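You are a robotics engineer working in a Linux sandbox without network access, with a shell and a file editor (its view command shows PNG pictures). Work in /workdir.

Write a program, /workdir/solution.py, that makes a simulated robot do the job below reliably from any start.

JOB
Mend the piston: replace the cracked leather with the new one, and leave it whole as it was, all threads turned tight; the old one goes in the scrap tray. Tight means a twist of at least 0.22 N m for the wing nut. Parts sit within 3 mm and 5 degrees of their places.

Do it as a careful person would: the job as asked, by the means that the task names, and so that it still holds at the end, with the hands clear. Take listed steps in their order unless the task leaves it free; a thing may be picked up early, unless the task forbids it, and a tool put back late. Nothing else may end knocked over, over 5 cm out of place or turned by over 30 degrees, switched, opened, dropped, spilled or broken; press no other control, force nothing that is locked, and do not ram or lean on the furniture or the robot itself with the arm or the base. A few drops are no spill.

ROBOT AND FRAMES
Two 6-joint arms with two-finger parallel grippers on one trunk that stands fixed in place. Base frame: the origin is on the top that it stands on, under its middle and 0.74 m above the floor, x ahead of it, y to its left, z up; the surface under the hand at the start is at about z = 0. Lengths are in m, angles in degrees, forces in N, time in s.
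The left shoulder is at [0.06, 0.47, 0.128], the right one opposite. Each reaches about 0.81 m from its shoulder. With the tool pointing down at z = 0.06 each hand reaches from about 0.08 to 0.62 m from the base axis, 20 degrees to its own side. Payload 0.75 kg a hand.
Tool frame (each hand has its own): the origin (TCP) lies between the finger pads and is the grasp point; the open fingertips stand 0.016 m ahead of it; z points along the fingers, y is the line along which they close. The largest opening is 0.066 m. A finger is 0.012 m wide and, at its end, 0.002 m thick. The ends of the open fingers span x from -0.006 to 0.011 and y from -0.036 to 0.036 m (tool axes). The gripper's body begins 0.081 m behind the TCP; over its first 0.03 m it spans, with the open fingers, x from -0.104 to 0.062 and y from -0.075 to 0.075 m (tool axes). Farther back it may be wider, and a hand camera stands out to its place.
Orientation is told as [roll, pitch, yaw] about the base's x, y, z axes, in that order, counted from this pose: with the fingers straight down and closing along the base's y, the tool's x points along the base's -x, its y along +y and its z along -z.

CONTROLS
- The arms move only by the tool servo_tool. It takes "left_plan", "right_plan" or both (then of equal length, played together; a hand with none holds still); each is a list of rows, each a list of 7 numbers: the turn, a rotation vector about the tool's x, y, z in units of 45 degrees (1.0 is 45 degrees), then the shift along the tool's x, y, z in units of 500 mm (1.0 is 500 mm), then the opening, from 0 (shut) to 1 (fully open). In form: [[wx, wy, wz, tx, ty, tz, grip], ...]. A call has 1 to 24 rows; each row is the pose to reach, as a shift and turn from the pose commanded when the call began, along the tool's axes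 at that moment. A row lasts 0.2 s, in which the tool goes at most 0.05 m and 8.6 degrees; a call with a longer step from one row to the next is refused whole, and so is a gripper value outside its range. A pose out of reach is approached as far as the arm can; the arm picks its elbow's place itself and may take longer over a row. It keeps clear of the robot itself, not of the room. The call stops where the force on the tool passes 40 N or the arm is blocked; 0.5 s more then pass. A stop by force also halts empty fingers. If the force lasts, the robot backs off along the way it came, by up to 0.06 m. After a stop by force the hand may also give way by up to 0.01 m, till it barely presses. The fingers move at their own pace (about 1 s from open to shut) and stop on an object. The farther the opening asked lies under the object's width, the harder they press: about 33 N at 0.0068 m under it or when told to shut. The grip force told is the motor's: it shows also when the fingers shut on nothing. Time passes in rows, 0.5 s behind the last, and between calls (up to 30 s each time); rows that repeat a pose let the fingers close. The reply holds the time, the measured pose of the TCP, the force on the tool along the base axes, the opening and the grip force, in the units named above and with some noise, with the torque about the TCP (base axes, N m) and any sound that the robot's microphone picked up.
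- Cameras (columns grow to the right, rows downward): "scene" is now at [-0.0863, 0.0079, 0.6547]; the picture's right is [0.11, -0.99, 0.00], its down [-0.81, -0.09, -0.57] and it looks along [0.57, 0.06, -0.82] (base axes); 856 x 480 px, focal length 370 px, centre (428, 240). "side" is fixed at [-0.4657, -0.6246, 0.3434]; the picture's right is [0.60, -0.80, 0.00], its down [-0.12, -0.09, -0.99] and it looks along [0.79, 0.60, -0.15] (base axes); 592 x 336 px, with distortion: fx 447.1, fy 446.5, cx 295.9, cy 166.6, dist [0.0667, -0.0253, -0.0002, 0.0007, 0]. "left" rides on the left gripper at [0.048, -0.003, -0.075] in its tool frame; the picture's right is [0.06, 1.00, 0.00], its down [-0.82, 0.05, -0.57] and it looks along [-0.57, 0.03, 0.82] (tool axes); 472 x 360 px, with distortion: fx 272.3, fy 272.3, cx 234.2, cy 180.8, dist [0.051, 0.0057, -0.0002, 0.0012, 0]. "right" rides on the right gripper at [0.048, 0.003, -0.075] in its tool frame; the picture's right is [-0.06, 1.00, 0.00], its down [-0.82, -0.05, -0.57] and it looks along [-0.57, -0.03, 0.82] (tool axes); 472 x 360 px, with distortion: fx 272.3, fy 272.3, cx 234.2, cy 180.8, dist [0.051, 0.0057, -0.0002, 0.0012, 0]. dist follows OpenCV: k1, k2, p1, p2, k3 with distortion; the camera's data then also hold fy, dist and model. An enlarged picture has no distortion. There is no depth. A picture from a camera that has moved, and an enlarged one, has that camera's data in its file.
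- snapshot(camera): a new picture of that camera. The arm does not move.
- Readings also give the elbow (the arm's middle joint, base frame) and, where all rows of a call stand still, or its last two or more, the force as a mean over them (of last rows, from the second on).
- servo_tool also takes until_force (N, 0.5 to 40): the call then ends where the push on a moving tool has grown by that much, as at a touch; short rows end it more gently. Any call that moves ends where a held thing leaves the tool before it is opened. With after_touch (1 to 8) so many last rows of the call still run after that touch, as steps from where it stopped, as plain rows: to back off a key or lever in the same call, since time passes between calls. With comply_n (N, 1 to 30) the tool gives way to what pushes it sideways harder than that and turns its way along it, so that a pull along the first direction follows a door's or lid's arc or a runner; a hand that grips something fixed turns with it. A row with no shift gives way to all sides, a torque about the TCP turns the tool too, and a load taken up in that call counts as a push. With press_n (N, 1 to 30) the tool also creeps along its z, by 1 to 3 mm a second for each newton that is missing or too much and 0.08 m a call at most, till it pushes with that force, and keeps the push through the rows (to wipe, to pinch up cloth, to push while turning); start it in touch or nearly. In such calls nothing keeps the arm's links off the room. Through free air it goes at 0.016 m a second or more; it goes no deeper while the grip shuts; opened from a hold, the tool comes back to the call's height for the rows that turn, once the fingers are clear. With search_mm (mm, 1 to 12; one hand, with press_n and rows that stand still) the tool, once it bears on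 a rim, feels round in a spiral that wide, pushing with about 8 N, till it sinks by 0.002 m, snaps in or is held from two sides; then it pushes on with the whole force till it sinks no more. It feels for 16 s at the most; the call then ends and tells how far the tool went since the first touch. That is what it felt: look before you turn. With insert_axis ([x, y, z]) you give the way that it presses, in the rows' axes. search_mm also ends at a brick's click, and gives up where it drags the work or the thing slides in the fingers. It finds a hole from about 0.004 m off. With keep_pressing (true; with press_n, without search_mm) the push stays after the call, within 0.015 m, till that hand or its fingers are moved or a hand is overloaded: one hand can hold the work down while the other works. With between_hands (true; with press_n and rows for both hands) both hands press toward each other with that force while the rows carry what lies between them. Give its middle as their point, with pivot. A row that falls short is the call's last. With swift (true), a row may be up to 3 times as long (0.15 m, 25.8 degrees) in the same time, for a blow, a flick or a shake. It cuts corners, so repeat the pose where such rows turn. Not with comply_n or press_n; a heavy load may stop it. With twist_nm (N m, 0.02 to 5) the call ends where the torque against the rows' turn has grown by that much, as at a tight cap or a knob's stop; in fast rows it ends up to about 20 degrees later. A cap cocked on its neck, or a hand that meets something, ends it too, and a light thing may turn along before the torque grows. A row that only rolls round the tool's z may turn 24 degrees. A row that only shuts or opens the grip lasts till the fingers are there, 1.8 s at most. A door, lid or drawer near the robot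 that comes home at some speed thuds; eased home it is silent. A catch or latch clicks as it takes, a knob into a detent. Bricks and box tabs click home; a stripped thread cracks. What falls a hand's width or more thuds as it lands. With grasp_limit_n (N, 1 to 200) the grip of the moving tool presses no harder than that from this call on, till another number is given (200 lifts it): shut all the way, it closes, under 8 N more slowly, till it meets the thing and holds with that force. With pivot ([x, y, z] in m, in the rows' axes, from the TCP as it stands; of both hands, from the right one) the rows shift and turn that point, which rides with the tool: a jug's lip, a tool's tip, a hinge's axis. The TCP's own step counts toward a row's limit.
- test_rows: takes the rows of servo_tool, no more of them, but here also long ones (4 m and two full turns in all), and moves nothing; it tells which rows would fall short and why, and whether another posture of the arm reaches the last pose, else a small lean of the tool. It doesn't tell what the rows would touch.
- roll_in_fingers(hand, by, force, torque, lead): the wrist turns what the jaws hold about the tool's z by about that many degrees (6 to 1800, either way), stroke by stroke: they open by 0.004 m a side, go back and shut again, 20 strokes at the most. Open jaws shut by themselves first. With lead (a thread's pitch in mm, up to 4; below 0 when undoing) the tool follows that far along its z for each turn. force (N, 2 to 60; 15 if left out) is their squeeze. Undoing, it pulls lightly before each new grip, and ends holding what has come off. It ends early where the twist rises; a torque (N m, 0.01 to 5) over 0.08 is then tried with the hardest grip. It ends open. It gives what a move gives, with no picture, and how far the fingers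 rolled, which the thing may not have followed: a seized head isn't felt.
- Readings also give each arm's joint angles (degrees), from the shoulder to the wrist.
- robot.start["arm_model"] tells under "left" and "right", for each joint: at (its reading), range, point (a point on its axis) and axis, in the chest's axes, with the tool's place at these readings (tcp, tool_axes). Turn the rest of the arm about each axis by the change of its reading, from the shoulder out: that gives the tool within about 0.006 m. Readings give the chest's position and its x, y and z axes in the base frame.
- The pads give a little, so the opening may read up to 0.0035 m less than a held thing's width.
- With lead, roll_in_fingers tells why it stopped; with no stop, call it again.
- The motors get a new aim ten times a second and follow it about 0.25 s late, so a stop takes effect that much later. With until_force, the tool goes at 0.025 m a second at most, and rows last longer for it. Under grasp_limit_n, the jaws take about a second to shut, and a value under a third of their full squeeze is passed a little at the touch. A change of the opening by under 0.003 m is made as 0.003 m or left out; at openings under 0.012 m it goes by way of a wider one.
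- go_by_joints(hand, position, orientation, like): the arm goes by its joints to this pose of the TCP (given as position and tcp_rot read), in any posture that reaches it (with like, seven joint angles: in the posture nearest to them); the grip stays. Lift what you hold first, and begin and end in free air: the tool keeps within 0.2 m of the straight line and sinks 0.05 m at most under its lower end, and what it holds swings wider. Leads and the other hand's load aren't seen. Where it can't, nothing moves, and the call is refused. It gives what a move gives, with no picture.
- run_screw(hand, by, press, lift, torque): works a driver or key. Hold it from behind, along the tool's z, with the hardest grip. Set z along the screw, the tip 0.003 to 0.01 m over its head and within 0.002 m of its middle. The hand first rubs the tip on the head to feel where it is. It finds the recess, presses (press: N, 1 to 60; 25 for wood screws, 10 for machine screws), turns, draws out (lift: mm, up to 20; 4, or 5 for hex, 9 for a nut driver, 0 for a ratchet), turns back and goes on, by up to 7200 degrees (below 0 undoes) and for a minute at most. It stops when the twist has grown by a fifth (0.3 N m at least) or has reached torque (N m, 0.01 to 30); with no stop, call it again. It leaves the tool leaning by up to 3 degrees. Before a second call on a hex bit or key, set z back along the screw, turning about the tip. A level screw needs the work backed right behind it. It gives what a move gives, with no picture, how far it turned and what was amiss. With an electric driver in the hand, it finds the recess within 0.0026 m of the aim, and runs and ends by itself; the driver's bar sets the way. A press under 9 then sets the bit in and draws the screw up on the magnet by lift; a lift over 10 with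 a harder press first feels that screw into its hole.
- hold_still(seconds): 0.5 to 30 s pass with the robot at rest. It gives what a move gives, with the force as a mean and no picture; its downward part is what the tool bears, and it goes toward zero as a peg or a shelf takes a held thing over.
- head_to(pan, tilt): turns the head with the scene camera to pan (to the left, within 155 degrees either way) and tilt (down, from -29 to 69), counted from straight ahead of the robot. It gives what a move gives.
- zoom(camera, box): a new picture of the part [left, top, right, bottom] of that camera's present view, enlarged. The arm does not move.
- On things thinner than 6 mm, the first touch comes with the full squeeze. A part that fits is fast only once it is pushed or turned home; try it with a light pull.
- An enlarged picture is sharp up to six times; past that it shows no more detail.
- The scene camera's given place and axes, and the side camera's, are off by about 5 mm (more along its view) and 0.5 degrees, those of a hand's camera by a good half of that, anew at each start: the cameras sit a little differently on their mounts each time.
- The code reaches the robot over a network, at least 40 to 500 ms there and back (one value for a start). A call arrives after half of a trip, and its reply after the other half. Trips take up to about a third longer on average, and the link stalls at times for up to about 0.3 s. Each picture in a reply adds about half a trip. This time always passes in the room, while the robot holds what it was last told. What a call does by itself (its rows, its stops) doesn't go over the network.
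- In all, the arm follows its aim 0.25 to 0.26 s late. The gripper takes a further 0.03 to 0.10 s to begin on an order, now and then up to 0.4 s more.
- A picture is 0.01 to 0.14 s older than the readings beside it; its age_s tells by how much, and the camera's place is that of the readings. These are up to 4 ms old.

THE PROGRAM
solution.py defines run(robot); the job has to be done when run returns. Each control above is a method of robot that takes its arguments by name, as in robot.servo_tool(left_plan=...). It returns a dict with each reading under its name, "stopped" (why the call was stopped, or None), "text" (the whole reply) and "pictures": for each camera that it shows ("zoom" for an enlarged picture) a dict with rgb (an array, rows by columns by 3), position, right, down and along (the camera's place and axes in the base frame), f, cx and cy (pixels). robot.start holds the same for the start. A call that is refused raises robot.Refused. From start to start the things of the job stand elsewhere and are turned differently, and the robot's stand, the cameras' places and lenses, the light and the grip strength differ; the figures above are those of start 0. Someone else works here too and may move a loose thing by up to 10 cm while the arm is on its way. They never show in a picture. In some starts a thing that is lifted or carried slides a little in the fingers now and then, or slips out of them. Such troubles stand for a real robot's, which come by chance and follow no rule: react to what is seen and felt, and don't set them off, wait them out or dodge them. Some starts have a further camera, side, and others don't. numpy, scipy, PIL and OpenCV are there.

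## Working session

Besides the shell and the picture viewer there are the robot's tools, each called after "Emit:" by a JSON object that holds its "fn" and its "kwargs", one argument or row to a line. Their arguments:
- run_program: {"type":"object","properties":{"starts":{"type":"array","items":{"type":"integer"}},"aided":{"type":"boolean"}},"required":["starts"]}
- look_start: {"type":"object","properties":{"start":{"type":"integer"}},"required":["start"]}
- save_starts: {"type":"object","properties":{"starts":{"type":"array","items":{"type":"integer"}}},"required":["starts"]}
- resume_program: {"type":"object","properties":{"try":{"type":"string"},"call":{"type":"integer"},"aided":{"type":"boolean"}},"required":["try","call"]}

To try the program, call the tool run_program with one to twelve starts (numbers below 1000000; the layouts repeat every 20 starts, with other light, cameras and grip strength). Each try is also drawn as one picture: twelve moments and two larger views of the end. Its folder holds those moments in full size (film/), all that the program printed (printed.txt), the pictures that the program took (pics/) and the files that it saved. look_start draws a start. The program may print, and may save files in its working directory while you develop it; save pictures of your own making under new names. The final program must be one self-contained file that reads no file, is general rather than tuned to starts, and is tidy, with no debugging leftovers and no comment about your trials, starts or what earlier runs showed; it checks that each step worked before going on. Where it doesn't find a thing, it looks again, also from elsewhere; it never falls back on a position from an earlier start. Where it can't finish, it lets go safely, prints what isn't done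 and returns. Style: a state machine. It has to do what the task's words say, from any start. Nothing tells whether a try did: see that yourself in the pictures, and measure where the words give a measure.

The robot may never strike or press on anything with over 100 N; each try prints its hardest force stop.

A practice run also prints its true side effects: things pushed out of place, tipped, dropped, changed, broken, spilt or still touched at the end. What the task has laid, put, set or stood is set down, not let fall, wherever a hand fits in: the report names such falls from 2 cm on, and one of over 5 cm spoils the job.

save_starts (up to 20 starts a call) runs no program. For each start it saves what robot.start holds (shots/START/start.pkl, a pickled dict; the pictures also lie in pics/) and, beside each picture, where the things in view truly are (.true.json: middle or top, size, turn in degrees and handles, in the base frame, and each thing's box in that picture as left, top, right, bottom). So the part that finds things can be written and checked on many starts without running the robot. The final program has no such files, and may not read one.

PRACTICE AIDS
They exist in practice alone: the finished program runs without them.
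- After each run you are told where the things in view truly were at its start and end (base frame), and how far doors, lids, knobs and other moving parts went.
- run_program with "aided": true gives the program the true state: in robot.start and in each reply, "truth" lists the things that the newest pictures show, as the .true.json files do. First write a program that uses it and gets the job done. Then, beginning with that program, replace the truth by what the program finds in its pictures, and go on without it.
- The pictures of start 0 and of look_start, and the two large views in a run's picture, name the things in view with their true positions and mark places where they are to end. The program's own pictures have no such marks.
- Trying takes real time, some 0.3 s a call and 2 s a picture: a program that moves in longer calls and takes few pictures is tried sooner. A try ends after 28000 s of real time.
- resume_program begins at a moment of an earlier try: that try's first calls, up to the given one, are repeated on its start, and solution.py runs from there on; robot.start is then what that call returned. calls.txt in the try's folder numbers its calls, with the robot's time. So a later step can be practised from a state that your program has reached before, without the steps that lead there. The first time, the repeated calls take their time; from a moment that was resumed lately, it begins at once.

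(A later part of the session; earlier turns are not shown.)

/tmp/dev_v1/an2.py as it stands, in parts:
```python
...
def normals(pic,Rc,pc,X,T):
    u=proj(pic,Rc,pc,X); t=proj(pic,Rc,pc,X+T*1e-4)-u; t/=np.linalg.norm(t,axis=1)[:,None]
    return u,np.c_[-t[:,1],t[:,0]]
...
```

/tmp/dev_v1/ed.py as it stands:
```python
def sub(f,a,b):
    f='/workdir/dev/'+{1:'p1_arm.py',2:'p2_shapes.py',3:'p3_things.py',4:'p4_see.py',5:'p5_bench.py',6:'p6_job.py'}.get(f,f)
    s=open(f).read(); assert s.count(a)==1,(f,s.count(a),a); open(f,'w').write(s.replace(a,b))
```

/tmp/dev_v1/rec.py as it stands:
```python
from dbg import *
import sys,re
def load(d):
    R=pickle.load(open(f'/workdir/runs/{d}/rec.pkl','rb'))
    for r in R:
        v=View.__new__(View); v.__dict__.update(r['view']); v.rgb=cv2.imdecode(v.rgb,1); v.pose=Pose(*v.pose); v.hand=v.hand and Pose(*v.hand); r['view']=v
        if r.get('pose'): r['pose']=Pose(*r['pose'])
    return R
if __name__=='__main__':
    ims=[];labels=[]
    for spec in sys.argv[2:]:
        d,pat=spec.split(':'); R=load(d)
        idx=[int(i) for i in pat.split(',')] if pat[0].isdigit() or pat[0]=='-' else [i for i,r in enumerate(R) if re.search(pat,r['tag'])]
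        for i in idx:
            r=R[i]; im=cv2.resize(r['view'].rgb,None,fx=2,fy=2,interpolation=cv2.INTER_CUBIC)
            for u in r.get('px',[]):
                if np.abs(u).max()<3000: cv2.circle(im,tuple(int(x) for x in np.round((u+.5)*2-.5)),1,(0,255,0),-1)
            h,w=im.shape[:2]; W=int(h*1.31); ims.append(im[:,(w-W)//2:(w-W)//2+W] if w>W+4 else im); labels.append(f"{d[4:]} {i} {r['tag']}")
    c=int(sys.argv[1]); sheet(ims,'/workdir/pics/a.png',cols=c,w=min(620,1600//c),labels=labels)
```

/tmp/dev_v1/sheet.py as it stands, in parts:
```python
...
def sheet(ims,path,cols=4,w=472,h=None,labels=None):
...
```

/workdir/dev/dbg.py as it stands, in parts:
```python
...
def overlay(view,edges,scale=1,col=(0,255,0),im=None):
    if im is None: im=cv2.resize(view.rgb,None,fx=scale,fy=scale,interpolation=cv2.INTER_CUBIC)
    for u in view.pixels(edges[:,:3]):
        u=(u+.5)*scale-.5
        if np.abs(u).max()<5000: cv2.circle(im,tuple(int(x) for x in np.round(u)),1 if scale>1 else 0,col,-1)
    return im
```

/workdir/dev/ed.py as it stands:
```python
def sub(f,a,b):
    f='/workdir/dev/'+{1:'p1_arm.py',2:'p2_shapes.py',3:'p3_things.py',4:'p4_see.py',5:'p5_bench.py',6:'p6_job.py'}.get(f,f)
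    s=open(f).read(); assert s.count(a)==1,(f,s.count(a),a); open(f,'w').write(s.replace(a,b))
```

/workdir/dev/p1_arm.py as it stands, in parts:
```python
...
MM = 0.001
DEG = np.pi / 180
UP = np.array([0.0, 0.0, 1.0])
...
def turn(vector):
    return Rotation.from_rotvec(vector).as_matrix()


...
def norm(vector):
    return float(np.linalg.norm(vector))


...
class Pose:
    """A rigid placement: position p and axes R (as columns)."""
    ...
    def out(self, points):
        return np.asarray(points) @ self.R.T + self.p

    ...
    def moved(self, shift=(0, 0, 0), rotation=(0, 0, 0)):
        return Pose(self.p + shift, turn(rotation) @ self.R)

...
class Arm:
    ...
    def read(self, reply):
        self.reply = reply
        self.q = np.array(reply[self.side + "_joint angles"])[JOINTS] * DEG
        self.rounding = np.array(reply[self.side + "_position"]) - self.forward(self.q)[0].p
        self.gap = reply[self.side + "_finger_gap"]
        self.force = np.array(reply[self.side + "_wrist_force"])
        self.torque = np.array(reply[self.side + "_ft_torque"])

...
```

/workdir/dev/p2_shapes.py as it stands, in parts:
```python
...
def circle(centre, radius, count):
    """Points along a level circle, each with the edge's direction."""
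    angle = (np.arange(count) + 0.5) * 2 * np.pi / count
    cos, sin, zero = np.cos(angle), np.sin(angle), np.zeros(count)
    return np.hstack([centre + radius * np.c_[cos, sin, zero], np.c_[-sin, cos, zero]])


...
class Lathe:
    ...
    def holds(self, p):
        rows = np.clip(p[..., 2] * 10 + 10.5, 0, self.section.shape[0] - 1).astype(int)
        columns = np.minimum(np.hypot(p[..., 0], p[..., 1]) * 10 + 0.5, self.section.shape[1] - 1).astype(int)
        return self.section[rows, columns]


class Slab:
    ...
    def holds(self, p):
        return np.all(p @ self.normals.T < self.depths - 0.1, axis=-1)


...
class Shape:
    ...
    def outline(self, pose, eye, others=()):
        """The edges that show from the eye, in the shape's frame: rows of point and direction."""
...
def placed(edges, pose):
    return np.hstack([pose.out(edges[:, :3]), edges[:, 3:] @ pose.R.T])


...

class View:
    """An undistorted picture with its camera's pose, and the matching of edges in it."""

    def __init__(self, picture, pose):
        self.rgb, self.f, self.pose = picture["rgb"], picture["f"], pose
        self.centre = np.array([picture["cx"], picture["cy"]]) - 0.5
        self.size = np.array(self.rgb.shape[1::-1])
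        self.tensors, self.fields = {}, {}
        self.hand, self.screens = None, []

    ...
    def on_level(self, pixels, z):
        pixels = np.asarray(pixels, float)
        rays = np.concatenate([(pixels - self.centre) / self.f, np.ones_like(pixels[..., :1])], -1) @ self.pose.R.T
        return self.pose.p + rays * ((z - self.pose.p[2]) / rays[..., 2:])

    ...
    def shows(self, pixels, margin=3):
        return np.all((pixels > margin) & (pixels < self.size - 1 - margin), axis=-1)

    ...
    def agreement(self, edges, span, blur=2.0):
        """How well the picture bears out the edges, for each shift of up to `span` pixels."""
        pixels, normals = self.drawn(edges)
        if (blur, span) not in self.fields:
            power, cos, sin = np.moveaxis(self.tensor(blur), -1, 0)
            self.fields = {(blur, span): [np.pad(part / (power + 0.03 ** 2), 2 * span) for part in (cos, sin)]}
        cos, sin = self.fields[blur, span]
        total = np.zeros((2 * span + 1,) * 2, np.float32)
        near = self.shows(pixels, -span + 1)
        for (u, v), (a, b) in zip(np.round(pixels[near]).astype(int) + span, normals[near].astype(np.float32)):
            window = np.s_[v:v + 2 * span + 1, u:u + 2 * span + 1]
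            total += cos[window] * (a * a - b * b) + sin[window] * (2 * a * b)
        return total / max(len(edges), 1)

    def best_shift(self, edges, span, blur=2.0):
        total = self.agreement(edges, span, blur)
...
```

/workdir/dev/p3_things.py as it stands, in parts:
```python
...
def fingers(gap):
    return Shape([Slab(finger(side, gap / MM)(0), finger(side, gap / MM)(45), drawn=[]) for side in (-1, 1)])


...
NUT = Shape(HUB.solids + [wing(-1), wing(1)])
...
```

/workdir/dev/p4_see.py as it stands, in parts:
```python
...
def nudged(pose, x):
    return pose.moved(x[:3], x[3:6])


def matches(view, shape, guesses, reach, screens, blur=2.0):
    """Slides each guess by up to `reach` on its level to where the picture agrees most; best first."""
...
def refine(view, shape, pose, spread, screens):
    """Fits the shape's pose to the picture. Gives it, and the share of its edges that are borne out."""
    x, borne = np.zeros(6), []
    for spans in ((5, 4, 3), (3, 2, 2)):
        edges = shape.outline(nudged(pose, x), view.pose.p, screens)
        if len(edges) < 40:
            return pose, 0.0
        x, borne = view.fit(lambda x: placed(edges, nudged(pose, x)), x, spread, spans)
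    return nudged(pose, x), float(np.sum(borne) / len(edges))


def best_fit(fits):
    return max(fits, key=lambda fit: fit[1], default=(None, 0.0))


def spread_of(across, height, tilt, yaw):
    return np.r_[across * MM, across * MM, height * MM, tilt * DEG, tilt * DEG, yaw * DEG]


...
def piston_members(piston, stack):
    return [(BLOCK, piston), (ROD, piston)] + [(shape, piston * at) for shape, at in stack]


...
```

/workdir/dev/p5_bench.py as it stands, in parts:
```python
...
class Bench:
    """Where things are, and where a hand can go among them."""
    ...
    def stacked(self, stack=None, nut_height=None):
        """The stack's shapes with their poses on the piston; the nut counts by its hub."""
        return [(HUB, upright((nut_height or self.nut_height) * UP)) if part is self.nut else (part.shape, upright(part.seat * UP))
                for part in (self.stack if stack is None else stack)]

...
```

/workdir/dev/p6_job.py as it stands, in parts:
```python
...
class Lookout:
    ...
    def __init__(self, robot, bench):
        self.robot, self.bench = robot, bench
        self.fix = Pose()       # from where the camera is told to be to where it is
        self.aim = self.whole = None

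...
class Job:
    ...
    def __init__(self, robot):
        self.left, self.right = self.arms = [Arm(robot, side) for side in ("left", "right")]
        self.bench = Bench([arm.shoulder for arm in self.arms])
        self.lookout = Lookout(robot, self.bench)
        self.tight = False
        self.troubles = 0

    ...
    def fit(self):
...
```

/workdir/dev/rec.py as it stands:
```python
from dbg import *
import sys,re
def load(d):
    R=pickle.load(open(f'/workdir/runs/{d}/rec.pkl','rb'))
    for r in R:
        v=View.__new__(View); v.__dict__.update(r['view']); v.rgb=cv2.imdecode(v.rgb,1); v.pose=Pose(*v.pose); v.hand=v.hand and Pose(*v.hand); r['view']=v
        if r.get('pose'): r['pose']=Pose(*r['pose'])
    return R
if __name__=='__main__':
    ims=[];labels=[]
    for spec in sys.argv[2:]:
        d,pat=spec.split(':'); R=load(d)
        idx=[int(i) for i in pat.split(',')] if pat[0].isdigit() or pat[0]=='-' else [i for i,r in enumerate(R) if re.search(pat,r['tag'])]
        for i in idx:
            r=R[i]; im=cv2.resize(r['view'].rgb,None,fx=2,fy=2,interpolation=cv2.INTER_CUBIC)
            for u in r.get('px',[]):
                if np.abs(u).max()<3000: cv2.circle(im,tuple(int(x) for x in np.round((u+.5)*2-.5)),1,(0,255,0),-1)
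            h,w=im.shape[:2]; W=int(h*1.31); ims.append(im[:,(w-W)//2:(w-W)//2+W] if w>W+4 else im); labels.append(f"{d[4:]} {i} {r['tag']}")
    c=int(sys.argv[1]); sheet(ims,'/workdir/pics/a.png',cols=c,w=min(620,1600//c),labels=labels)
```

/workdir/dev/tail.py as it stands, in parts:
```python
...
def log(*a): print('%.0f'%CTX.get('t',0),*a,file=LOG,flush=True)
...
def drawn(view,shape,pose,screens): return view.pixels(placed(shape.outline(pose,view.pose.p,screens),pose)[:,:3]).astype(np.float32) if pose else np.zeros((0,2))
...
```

View /workdir/pics/a.png

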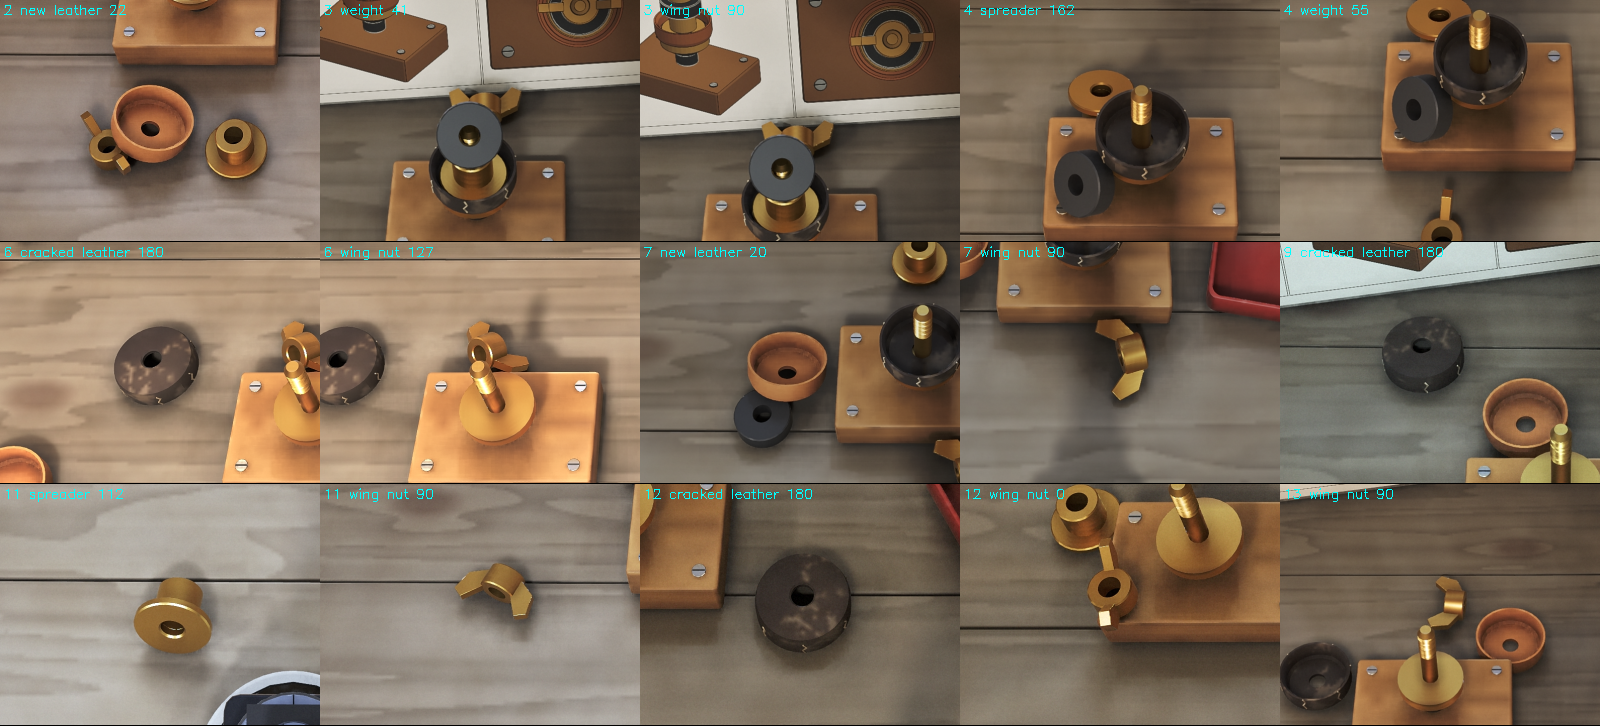

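```bash
cd /workdir/dev; python3 - <<'E'
from ed import sub
sub(1,'''import cv2
import numpy as np
from scipy.spatial.transform import Rotation
''','''from functools import cached_property
from itertools import product

import cv2
import numpy as np
from scipy import ndimage
from scipy.spatial.transform import Rotation
''')
sub(2,'''    def __init__(self, solids, marks=()):
        self.solids, self.marks = solids, list(marks)

    def hides(self, points, eye):
        way = eye - points
        way /= np.linalg.norm(way, axis=1)[:, None]
        along = np.r_[np.arange(0.4, 12, 0.5), np.arange(12, 170, 1.2)]
''','''    def __init__(self, solids, marks=()):
        self.solids, self.marks = solids, list(marks)

    @cached_property
    def skin(self):
        """Points all over a loose part."""
        grid = np.moveaxis(np.mgrid[-28.8:29:1.2, -28.8:29:1.2, -0.9:30:1.2], 0, -1)
        inside = np.any([solid.holds(grid) for solid in self.solids], axis=0)
        return grid[inside & ~ndimage.binary_erosion(inside)] * MM

    @cached_property
    def middle(self):
        return (self.skin.min(0) + self.skin.max(0)) / 2

    def hides(self, points, eye):
        way = eye - points
        way /= np.linalg.norm(way, axis=1)[:, None]
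        along = np.r_[np.arange(0.4, 12, 0.5), np.arange(12, 170, 1.2)]
''')
sub(4,'''def find_held(view''','''def lying(shape, spot, rests):
    """The shape at a spot in each of these rests (tilt, and spin about its own axis), facing every way."""
    poses = []
    for tilt, spin in np.array(rests) * DEG:
        count = 24 if shape is NUT else max(1, round(24 * np.sin(tilt)))
        for yaw in np.arange(count) * 2 * np.pi / count:
            R = turn(yaw * UP) @ turn([0, tilt, 0]) @ turn(spin * UP)
            poses.append(Pose(spot - R @ shape.middle - ((shape.skin - shape.middle) @ R[2]).min() * UP, R))
    return poses


def wobbles(view, shape, pose, angle):
    """The pose, and the pose turned a little about the shape's middle, or nearer to the camera or farther."""
    middle = pose.out(shape.middle)
    turns = [turn(sign * angle * axis) for axis in np.eye(3) for sign in (-1, 1)]
    return ([Pose(middle + R @ (pose.p - middle), R @ pose.R) for R in turns]
            + [pose.moved(share * angle * (middle - view.pose.p)) for share in (0, -0.2, 0.2)])


def find_lying(view, shape, guesses, reach, screens, tries=6):
    """The pose of a part that may lie in any way, near one of the guesses, and the share of its edges that are borne out."""
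    fits = []
    for _, pose in matches(view, shape, guesses, reach, [], 3.0)[:tries]:
        for angle, blur in ((8, 3.0), (6, 2.0), (4, 2.0), (3, 1.5)):
            pose = next((pose for _, pose in matches(view, shape, wobbles(view, shape, pose, angle * DEG), 2.5 * MM, screens, blur)), pose)
        fits.append(refine(view, shape, pose, spread_of(10, 10, 8, 8), screens))
    return best_fit(fits)


def find_held(view''')
E
cat > t_lying.py <<'E'
from rec import *
import os,time,sys
RESTS={'wing nut':[(0,0),(90,0),(90,-16),(90,16),(128,0),(180,0)],'spreader':[(0,0),(112,0),(180,0)],'weight':[(0,0),(90,0)],'new leather':[(0,0),(90,0),(180,0)],'cracked leather':[(0,0),(90,0),(180,0)]}
def cases(runs):
    for d in runs:
        if not os.path.exists(f'/workdir/runs/{d}/drops.pkl'): continue
        D=pickle.load(open(f'/workdir/runs/{d}/drops.pkl','rb')); R=load(d); b=Bench([]); b.piston=Pose(*D['piston']); b.tray=Pose(*D['tray']); b.leaflet=D['leaflet'] and Pose(*D['leaflet'])
        P={p.name:p for p in b.parts}; T={e['name']:e['truth'] for e in D['things']}
        b.stack=[p for p in b.stack if p.name in T and T[p.name]['tilt']<3 and T[p.name]['centre'][2]>.068]
        yield d,D,R,b,P
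RUNS=[f'019_start{n}' for n in (0,1,2,3,4,5,6,7,9,11,12,13)]
if __name__=='__main__':
  ims=[];lab=[]
  for d,D,R,b,P in cases(RUNS):
    for e in D['things']:
        t=e['truth']; c=np.array(t['centre']); part=P[e['name']]
        if not(t['tilt']>3 or .015<c[2]<.068): continue
        for cam in sys.argv[1:]:
            v=R[e[cam]]['view']; scr=piston_members(b.piston,b.stacked())+([(fingers(e['gap']),v.hand)] if v.hand else [])
            spot=np.r_[c[:2]+[.008,-.006],0 if c[2]<.03 else .03 if c[2]<.07 else .1]; t0=time.time(); k=1
            pose,borne=find_lying(v,part.shape,lying(part.shape,spot,RESTS[part.name]),.022,scr)
            if borne<.62:
                k=2; p2=find_lying(v,part.shape,lying(part.shape,spot,list(product(range(0,181,18),range(0,180,30) if part.shape is NUT else [0]))),.022,scr)
                pose,borne=best_fit([(pose,borne),p2])
            ed=placed(part.shape.outline(pose,v.pose.p,scr),pose)
            print(d[9:],cam,part.name,t['tilt'],'->',round(np.arccos(pose.R[2,2])/DEG),'spin',round(np.arcsin(pose.R[2,1])/DEG),(pose.out(part.shape.middle)-c)*1e3,round(borne,2),len(ed),k,round(time.time()-t0))
            im=overlay(v,ed); h,w=im.shape[:2]; W=int(h*1.31); ims.append(im[:,(w-W)//2:(w-W)//2+W] if w>W+4 else im); lab.append(f'{d[9:]} {part.name} {borne:.2f}')
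  sheet(ims,f'/workdir/pics/{sys.argv[1]}.png',cols=5,w=320,labels=lab)
E
export OMP_NUM_THREADS=1 OPENBLAS_NUM_THREADS=1; python3 t_lying.py scene > /tmp/a.txt & python3 t_lying.py hand > /tmp/b.txt; wait; cat /tmp/a.txt /tmp/b.txt
```

```text
2 scene new leather 22 -> 22 spin 18 [-6.49  3.11  2.01] 0.89 380 1 1
3 scene weight 41 -> 32 spin 3 [-7.12  3.08 -4.39] 0.74 247 1 1
3 scene wing nut 90 -> 128 spin 1 [ 10.47  19.07 -21.01] 0.53 245 2 18
4 scene spreader 162 -> 166 spin 2 [ 15.26   7.92 -16.3 ] 0.83 124 1 2
4 scene weight 55 -> 125 spin -2 [ 4.41  6.69 -2.7 ] 0.95 171 2 3
6 scene cracked leather 180 -> 178 spin 1 [ 4.68  0.01 -0.57] 0.79 215 1 1
6 scene wing nut 127 -> 127 spin 1 [ 5.33  0.41 -2.32] 0.78 222 1 3
7 scene new leather 20 -> 20 spin 9 [-3.39 -1.84 10.  ] 0.67 373 2 4
7 scene wing nut 90 -> 90 spin -16 [-1.09 -0.73  4.4 ] 0.66 277 1 4
9 scene cracked leather 180 -> 178 spin 1 [ 3.43  3.86 -1.02] 0.7 216 1 2
11 scene spreader 112 -> 112 spin 0 [ 6.1  -3.82 -3.64] 0.84 235 1 2
11 scene wing nut 90 -> 90 spin 0 [ 6.22 -4.52 -1.48] 0.82 275 1 4
12 scene cracked leather 180 -> 178 spin -1 [1.52 3.62 2.89] 0.78 213 2 4
12 scene wing nut 0 -> 1 spin -1 [ 3.7   4.89 -1.73] 0.83 316 1 4
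13 scene wing nut 90 -> 91 spin -1 [-3.54  0.96 -3.18] 0.66 240 1 3
2 hand new leather 22 -> 159 spin -18 [-4.75  4.8  -1.88] 0.67 193 1 2
3 hand weight 41 -> 139 spin -2 [-9.4   3.33  0.28] 0.89 165 2 4
3 hand wing nut 90 -> 90 spin 2 [-8.35  0.94  1.2 ] 0.72 245 1 4
4 hand spreader 162 -> 164 spin 0 [ 3.68  7.29 -1.77] 0.88 168 1 2
4 hand weight 55 -> 124 spin -8 [ 3.19  7.05 -1.41] 0.95 162 2 4
6 hand cracked leather 180 -> 178 spin -1 [ 5.03 -1.24 -1.2 ] 0.8 198 1 2
6 hand wing nut 127 -> 127 spin 0 [ 3.67 -1.81 -0.75] 0.78 249 1 4
7 hand new leather 20 -> 172 spin -7 [  1.82  -3.99 -28.32] 0.69 164 1 2
7 hand wing nut 90 -> 90 spin -21 [ 0.71 -1.13 -0.82] 0.8 265 1 4
9 hand cracked leather 180 -> 177 spin -1 [-0.28  4.87 -0.97] 0.76 188 1 2
11 hand spreader 112 -> 111 spin 4 [ 5.05 -7.58 -4.39] 0.84 227 1 2
11 hand wing nut 90 -> 90 spin 0 [ 4.94 -5.25  2.36] 0.8 263 1 4
12 hand cracked leather 180 -> 176 spin -3 [ 1.73  5.39 -1.51] 0.77 184 1 2
12 hand wing nut 0 -> 1 spin 0 [ 3.21  5.61 -0.88] 0.73 300 1 4
13 hand wing nut 90 -> 89 spin 0 [-4.94 -3.3   1.41] 0.79 284 1 4
```

```bash
cd /workdir/dev; python3 - <<'E'
from ed import sub
s=open('p4_see.py').read()
a=s.index('def lying('); b=s.index('def wobbles(')
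s=s[:a]+'''def lying(shape, spot):
    """The shape at a spot, lying in all sorts of ways."""
    poses = []
    for tilt, spin in product(np.linspace(0, np.pi, 11), np.arange(8 if shape is NUT else 1) * np.pi / 8):
        for yaw in np.linspace(0, 2 * np.pi, max(1, round(24 * np.sin(tilt))), endpoint=False):
            R = turn(yaw * UP) @ turn([0, tilt, 0]) @ turn(spin * UP)
            poses.append(Pose(spot - R @ shape.middle - ((shape.skin - shape.middle) @ R[2]).min() * UP, R))
    return poses


'''+s[b:]
s=s.replace('''def find_lying(view, shape, guesses, reach, screens, tries=6):''','''def find_lying(view, shape, guesses, reach, screens, tries=10):''')
s=s.replace('''8, 8), screens))
    return best_fit(fits)
''','''8, 8), screens))
    return max(fits, key=lambda fit: (fit[1] - 0.5) * len(shape.outline(fit[0], view.pose.p, screens)), default=(None, 0.0))
''')
s+='''

def changed_places(before, view):
    """The pixels of the view at which something small has come or gone since before; the clearest first."""
    grid = np.moveaxis(np.mgrid[0.0:0.7:0.002, -0.5:0.5:0.002], 0, -1)
    grid = np.dstack([grid, np.full(grid.shape[:2], 0.01)])
    maps, shown = [], True
    for one in (before, view):
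        pixels = one.pixels(grid).astype(np.float32)
        maps.append(cv2.GaussianBlur(cv2.remap(np.log(one.rgb.astype(np.float32) + 20), pixels, None, cv2.INTER_LINEAR), (0, 0), 1.2))
        shown &= one.shows(pixels, 10)
    change = (maps[1] - maps[0]) * shown[..., None]
    change -= ndimage.median_filter(change[::4, ::4], (11, 11, 1)).repeat(4, 0).repeat(4, 1)[:len(grid)]
    strength = cv2.GaussianBlur(np.linalg.norm(change, axis=-1) * shown, (0, 0), 5)
    peaks = (strength == ndimage.maximum_filter(strength, 21)) & (strength > 0.1)
    return view.pixels(grid[peaks][np.argsort(-strength[peaks])])
'''
open('p4_see.py','w').write(s)
s=open('t_lying.py').read()
a=s.index('            pose,borne=find_lying'); b=s.index('            ed=placed')
s=s[:a]+'            pose,borne=find_lying(v,part.shape,lying(part.shape,spot),.022,scr)\n'+s[b:]
open('t_lying.py','w').write(s)
E
cat > t_chg.py <<'E'
from t_lying import *
ims=[]
for d,D,R,b,P in cases(RUNS):
    f,v=R[D['first']]['view'],R[D['whole']]['view']; px=changed_places(f,v); im=v.rgb.copy()
    for i,u in enumerate(px): cv2.circle(im,tuple(int(x) for x in u),12,(0,255,0),1)
    ds=[]
    for e in D['things']:
        c=np.array(e['truth']['centre'])
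        if c[2]<.068: ds.append(round(1e3*np.linalg.norm(v.on_level(px,c[2])-c,axis=1).min()))
    print(d,len(px),ds); ims.append(im[60:400,170:690])
sheet(ims,'/workdir/pics/a.png',cols=4,w=400)
E
export OMP_NUM_THREADS=1 OPENBLAS_NUM_THREADS=1; python3 t_chg.py;  python3 t_lying.py scene > /tmp/a.txt & python3 t_lying.py hand > /tmp/b.txt; wait; cat /tmp/a.txt /tmp/b.txt
```

```text
019_start0 10 [23, 24, 6, 3, 6]
019_start1 7 [119]
019_start2 10 [3307, 41, 13, 32, 13]
019_start3 27 [116, 44]
019_start4 9 [20, 18, 8, 4]
019_start5 4 [69]
019_start6 8 [12, 17, 7, 5, 45]
019_start7 8 [38, 1, 3, 16]
019_start9 9 [16, 48, 7, 7, 5]
019_start11 10 [22, 6, 10, 5]
019_start12 13 [10, 21, 1, 10, 50]
019_start13 12 [15, 31, 16, 10, 66]
2 scene new leather 22 -> 22 spin -1 [-6.79  3.01  2.59] 0.91 378 1 3
3 scene weight 41 -> 39 spin -5 [-6.93  2.85 -3.31] 0.84 236 1 3
3 scene wing nut 90 -> 128 spin 5 [ 14.24  19.39 -25.68] 0.53 268 1 13
4 scene spreader 162 -> 166 spin 2 [ 15.26   7.92 -16.3 ] 0.83 124 1 3
4 scene weight 55 -> 55 spin 7 [ 4.03  6.49 -1.96] 0.85 238 1 3
6 scene cracked leather 180 -> 178 spin 1 [ 2.66 -1.77  3.6 ] 0.8 215 1 3
6 scene wing nut 127 -> 127 spin 1 [ 7.14  1.33 -5.84] 0.81 225 1 14
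7 scene new leather 20 -> 20 spin -11 [-2.96 -1.7   9.11] 0.67 375 1 4
7 scene wing nut 90 -> 90 spin 18 [-0.96 -0.68  4.24] 0.69 264 1 15
9 scene cracked leather 180 -> 49 spin 10 [ 41.42 -14.45  11.92] 0.72 230 1 3
11 scene spreader 112 -> 112 spin -1 [ 6.3  -3.76 -4.36] 0.85 235 1 4
11 scene wing nut 90 -> 90 spin 0 [ 6.22 -4.52 -1.48] 0.82 275 1 15
12 scene cracked leather 180 -> 178 spin -1 [1.52 3.62 2.89] 0.78 213 1 3
12 scene wing nut 0 -> 1 spin -1 [ 3.41  4.68 -1.11] 0.82 316 1 16
13 scene wing nut 90 -> 90 spin -1 [-3.2   1.16 -3.63] 0.67 242 1 14
2 hand new leather 22 -> 22 spin 2 [-5.05  5.34  0.84] 0.87 382 1 4
3 hand weight 41 -> 41 spin 2 [-9.26  3.36  0.18] 0.84 245 1 4
3 hand wing nut 90 -> 90 spin 2 [-8.35  0.94  1.25] 0.72 245 1 15
4 hand spreader 162 -> 164 spin 0 [ 3.68  7.29 -1.77] 0.88 168 1 4
4 hand weight 55 -> 56 spin 0 [ 3.26  6.95 -1.39] 0.87 243 1 3
6 hand cracked leather 180 -> 174 spin -3 [ 5.59 -1.87 -1.49] 0.83 205 1 4
6 hand wing nut 127 -> 127 spin 0 [ 3.66 -1.8  -0.66] 0.8 249 1 15
7 hand new leather 20 -> 20 spin 2 [ 1.57 -0.84 -0.12] 0.84 384 1 4
7 hand wing nut 90 -> 90 spin 21 [ 0.71 -1.13 -0.81] 0.82 262 1 16
9 hand cracked leather 180 -> 178 spin 2 [-0.25  4.84 -1.12] 0.76 190 1 4
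11 hand spreader 112 -> 111 spin 0 [ 5.1  -7.63 -4.61] 0.84 226 1 4
11 hand wing nut 90 -> 91 spin 2 [ 4.85 -5.12  2.94] 0.81 262 1 16
12 hand cracked leather 180 -> 176 spin -3 [ 1.73  5.39 -1.51] 0.77 184 1 4
12 hand wing nut 0 -> 1 spin 0 [ 3.2   5.6  -0.88] 0.74 301 1 16
13 hand wing nut 90 -> 89 spin 0 [-4.94 -3.3   1.41] 0.79 284 1 16
```

View /workdir/pics/a.png

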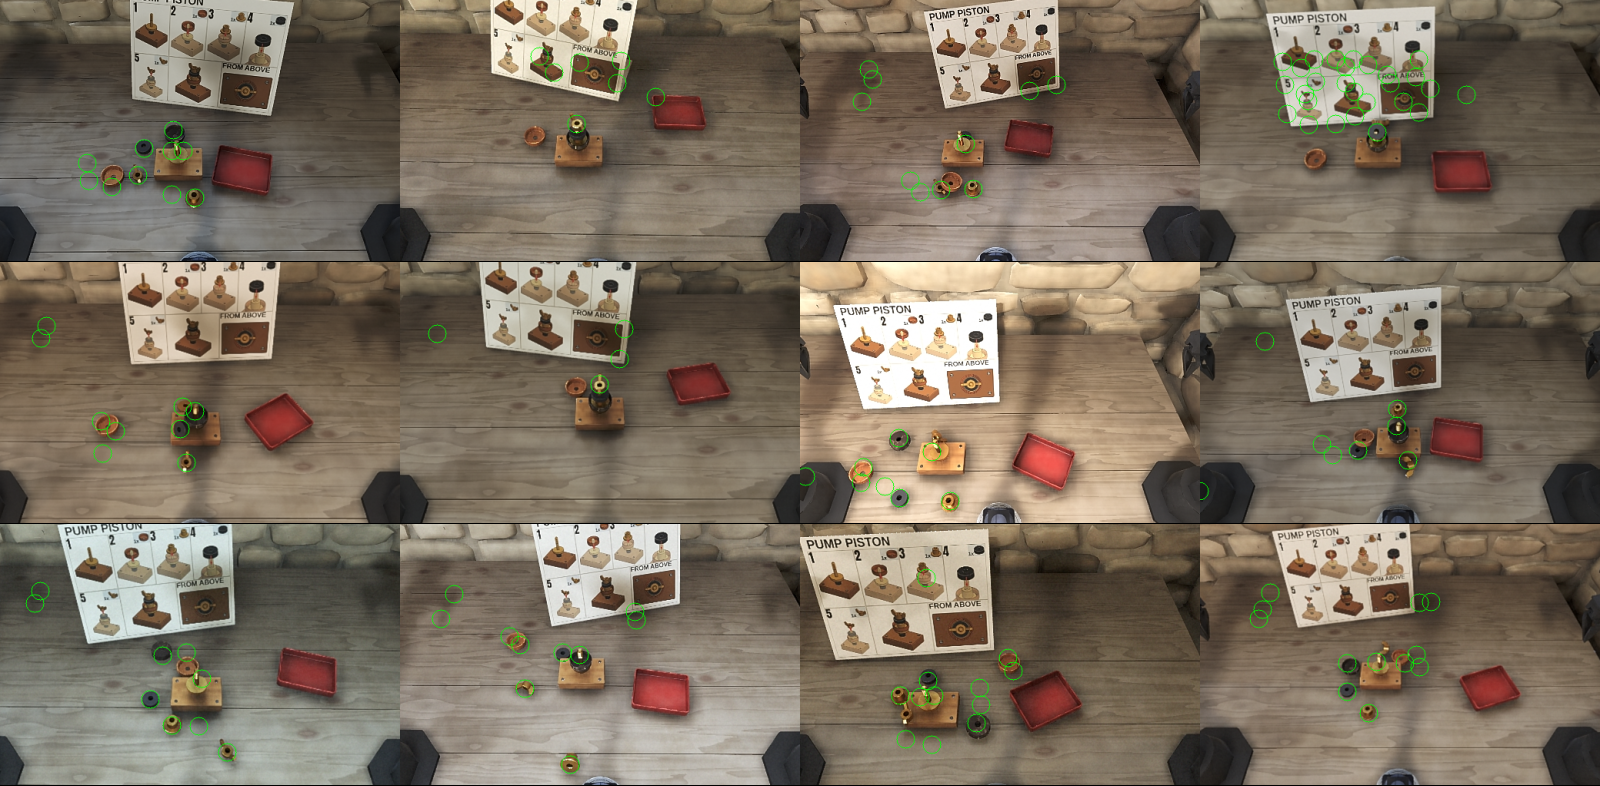

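View /workdir/pics/scene.png

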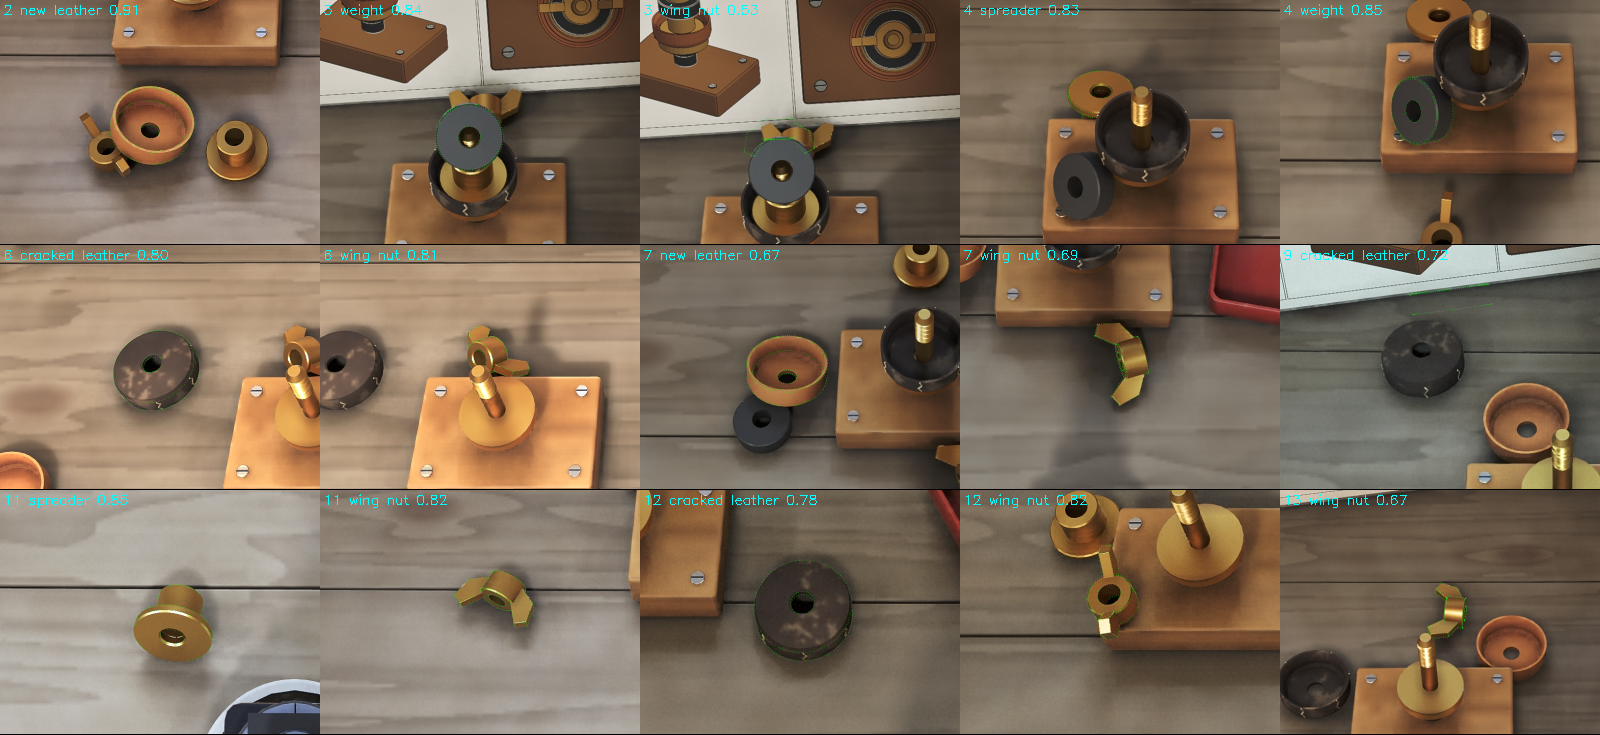

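```bash
cd /workdir/dev; python3 - <<'E'
from ed import sub
sub(2,'''class View:
''','''def evenly(normals):
    """Weights for edges that give each direction its say, so that a few straight lines do not pass for a shape."""
    doubled = (normals @ [1, 1j]) ** 2
    weights = 1.01 - (doubled * doubled.mean().conj()).real
    return weights / weights.sum()


class View:
''')
sub(2,'''        near = self.shows(pixels, -span + 1)
        for (u, v), (a, b) in zip(np.round(pixels[near]).astype(int) + span, normals[near].astype(np.float32)):
            window = np.s_[v:v + 2 * span + 1, u:u + 2 * span + 1]
            total += cos[window] * (a * a - b * b) + sin[window] * (2 * a * b)
        return total / max(len(edges), 1)
''','''        near = self.shows(pixels, -span + 1)
        doubled = (normals @ [1, 1j]) ** 2 * evenly(normals)
        for (u, v), way in zip(np.round(pixels[near]).astype(int) + span, doubled[near].astype(np.complex64)):
            window = np.s_[v:v + 2 * span + 1, u:u + 2 * span + 1]
            total += cos[window] * way.real + sin[window] * way.imag
        return total
''')
sub(4,'''    return nudged(pose, x), float(np.sum(borne) / len(edges))
''','''    pixels, normals = view.drawn(placed(edges, nudged(pose, x)))
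    return nudged(pose, x), float(evenly(normals)[view.shows(pixels)] @ borne)
''')
E
export OMP_NUM_THREADS=1 OPENBLAS_NUM_THREADS=1; python3 t_lying.py scene > /tmp/a.txt & python3 t_lying.py hand > /tmp/b.txt; wait; paste <(cut -c1-90 /tmp/a.txt) <(sed 's/.*->/->/' /tmp/b.txt); cat t_held.py t_pist.py t_scene.py | head -90
```

```text
2 scene new leather 22 -> 22 spin -1 [-6.79  3.01  2.59] 0.91 378 1 3	-> 22 spin 2 [-5.05  5.34  0.84] 0.87 382 1 4
3 scene weight 41 -> 38 spin -22 [-7.46  2.82 -2.73] 0.85 232 1 3	-> 41 spin 2 [-9.26  3.36  0.18] 0.83 245 1 4
3 scene wing nut 90 -> 54 spin 54 [ 35.73   3.5  -14.78] 0.5 244 1 14	-> 90 spin 2 [-8.35  0.94  1.24] 0.74 245 1 16
4 scene spreader 162 -> 164 spin 7 [ 11.4    7.82 -10.46] 0.77 129 1 3	-> 164 spin 0 [ 3.68  7.29 -1.77] 0.88 168 1 4
4 scene weight 55 -> 55 spin 7 [ 4.03  6.49 -1.96] 0.85 238 1 3	-> 56 spin 0 [ 3.26  6.95 -1.39] 0.87 243 1 4
6 scene cracked leather 180 -> 178 spin 1 [ 2.66 -1.77  3.6 ] 0.8 215 1 3	-> 174 spin -3 [ 5.59 -1.87 -1.5 ] 0.83 205 1 4
6 scene wing nut 127 -> 127 spin 1 [ 7.14  1.33 -5.84] 0.81 225 1 13	-> 127 spin 0 [ 3.66 -1.8  -0.66] 0.8 249 1 15
7 scene new leather 20 -> 20 spin 8 [-0.87 -1.01  4.8 ] 0.78 375 1 4	-> 20 spin 2 [ 1.57 -0.84 -0.12] 0.84 384 1 4
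7 scene wing nut 90 -> 90 spin 19 [-0.71 -0.7   3.6 ] 0.67 264 1 14	-> 90 spin 21 [ 0.71 -1.13 -0.81] 0.83 262 1 15
9 scene cracked leather 180 -> 178 spin 1 [ 3.43  3.86 -1.02] 0.7 216 1 3	-> 178 spin 2 [-0.25  4.84 -1.12] 0.76 190 1 3
11 scene spreader 112 -> 112 spin -1 [ 6.31 -3.76 -4.39] 0.85 235 1 4	-> 112 spin 5 [ 4.61 -7.02 -2.22] 0.87 228 1 4
11 scene wing nut 90 -> 90 spin 0 [ 4.67 -5.34  1.21] 0.82 274 1 14	-> 91 spin 3 [ 4.84 -5.12  2.96] 0.8 272 1 15
12 scene cracked leather 180 -> 178 spin -1 [1.52 3.62 2.89] 0.78 213 1 3	-> 176 spin -3 [ 1.73  5.39 -1.51] 0.78 184 1 4
12 scene wing nut 0 -> 1 spin -1 [ 3.32  4.62 -0.91] 0.81 316 1 15	-> 1 spin 0 [ 3.2   5.6  -0.88] 0.73 301 1 15
13 scene wing nut 90 -> 91 spin 0 [-5.37  0.86 -0.86] 0.67 240 1 13	-> 89 spin 0 [-4.94 -3.3   1.41] 0.79 284 1 15
from rec import *
import glob,sys,re,time
res={}
for d in sorted(glob.glob('/workdir/runs/017*')+glob.glob('/workdir/runs/016*')[:4]):
    d=d.split('/')[-1]; R=load(d); L=open(f'/workdir/runs/{d}/log.txt').read()
    for i,r in enumerate(R):
        if not r['tag'].startswith('held'): continue
        v=r['view']; v.tensors={}; v.fields={}; v.screens=[(fingers(r['gap']),v.hand)]
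        m=re.search(r'#%d held \w+ \[(.*?)\] d \[.*?\] \[(.*?)\] ([\d.]+)'%i,L); old=np.array(m[1].split(),float); ob=float(m[3])
        t=time.process_time(); h,b=find_held(v,globals()[r['tag'].split()[1]],r['pose']); t=time.process_time()-t
        res.setdefault(r['tag'],[]).append((ob,b,t))
        if abs(b-ob)>.1 or norm(h.p*1e3-old)>1.2 or b<.6: print(d,i,r['tag'],old,h.p*1e3,ob,'%.2f'%b,'yaw %.0f lean %.1f'%(np.degrees(np.arcsin(h.R[1,1])),h.lean/DEG))
for k,a in res.items(): print(k,len(a),np.mean(a,0),np.min(a,0))
# refit all recorded piston views (hand cameras) with the present code
from rec import *
import glob,sys,re
B=Bench([np.zeros(3)])
def views(d):
    R=load(d); L=open(f'/workdir/runs/{d}/log.txt').read().split('\n')
    state=None; out=[]; newon=False
    for l in L:
        m=re.match(r'\d+ ([A-Z_]+) call \d+ \[(.*)\] (\d)',l)
        if m: state=m[1]; load_=m[2]; newon|=(state=='FIT')
        m=re.search(r'#(\d+) piston( wide)?',l)
        if m:
            r=R[int(m[1])]
            if r['view'].hand: out.append((int(m[1]),r,bool(m[2]),state))
    return R,out
res={}
for d in sorted(glob.glob('/workdir/runs/016*')+glob.glob('/workdir/runs/015*')+glob.glob('/workdir/runs/014*')):
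    d=d.split('/')[-1]; R,V=views(d); held=None
    for i,r,wide,state in V:
        v=r['view']; v.tensors={}; v.fields={}
        level=R[i-1]['tag'].startswith('held') and state=='FIT' and R[i-1]['t']>r['t']-1.5
        v.screens=[(fingers(OPEN),v.hand)]
        if level:
            h=R[i-1]; v.screens=[(fingers(h['gap']),v.hand),(globals()[h['tag'].split()[1]],v.hand*h['pose'])]
        stack=B.stacked(B.mended[:r['n']])
        seen,b=fit_piston(v,r['pose'],stack,WIDE if wide else LEVEL if level else NEAR)
        res[d,i]=('W' if wide else 'L' if level else 'N',r['n'],b.mean(),r['pose'].error_to(seen))
pickle.dump(res,open(sys.argv[1],'wb'))
for k in 'WLN':
    for n in range(5):
        a=[v[2] for v in res.values() if v[:2]==(k,n)]
        if a: print(k,n,len(a),'mean %.2f'%np.mean(a),np.sort(a)[:4])
from dbg import *; from p4_see import *; from layouts import *
import time
STACK=[(CUP,upright([0,0,.062])),(SPREADER,upright([0,0,.066])),(WEIGHT,upright([0,0,.092])),(HUB,upright([0,0,.106]))]
def grid(x0,x1,y0,y1,step): return [upright([x,y,0]) for x in np.arange(x0,x1+1e-6,step) for y in np.arange(y0,y1+1e-6,step)]
ims=[]
for n in range(20):
    s=start(n); T=layout(n); p=s['pictures']['scene']; v=View(p,camera_pose(p)); t0=time.time(); out=[n]
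    g=lambda k:np.array(T[k]['centre'][:2]) if k in T else np.full(2,np.nan)
    m=matches(v,CUP,grid(.06,.6,-.42,.48,.06),.04,[],1.0); out+=['cup',round(m[0][0],2),(m[0][1].p[:2]-g('new leather'))*1e3,[round(s_,2) for s_,q in m if norm(q.p-m[0][1].p)>.02][:1],is_orange(v,m[0][1])]
    tr=red_patches(v); m2=matches(v,TRAY,[q for t in tr for q in turned(t,4)],.02,[],1.0); q,b=refine(v,TRAY,m2[0][1],spread_of(10,1,.3,5),[]); out+=['tray',len(tr),round(m2[0][0],2),round(b,2),(q.p[:2]-g('scrap tray'))*1e3]
    t1=time.time()
    m3=matches(v,LEAFLET,[q.moved(rotation=a*DEG*UP) for q in grid(.3,.7,-.4,.5,.1) for a in range(-39,40,3)],.07,[],2.0); L=m3[0][1]; out+=['leaf',round(m3[0][0],2),(L.out([.095,0,0])[:2]-g('piston leaflet'))*1e3,round(L.yaw/DEG-90-T.get('piston leaflet',{}).get('yaw',0)),round(t1-t0,1),round(time.time()-t1,1)]
    print(*out)
    ims.append(overlay(v,np.vstack([placed(TRAY.outline(q,v.pose.p),q),placed(LEAFLET.outline(L,v.pose.p),L)]),2)[:640,400:1300])
sheet(ims[:8],'../pics/a.png',cols=4,w=450)
```

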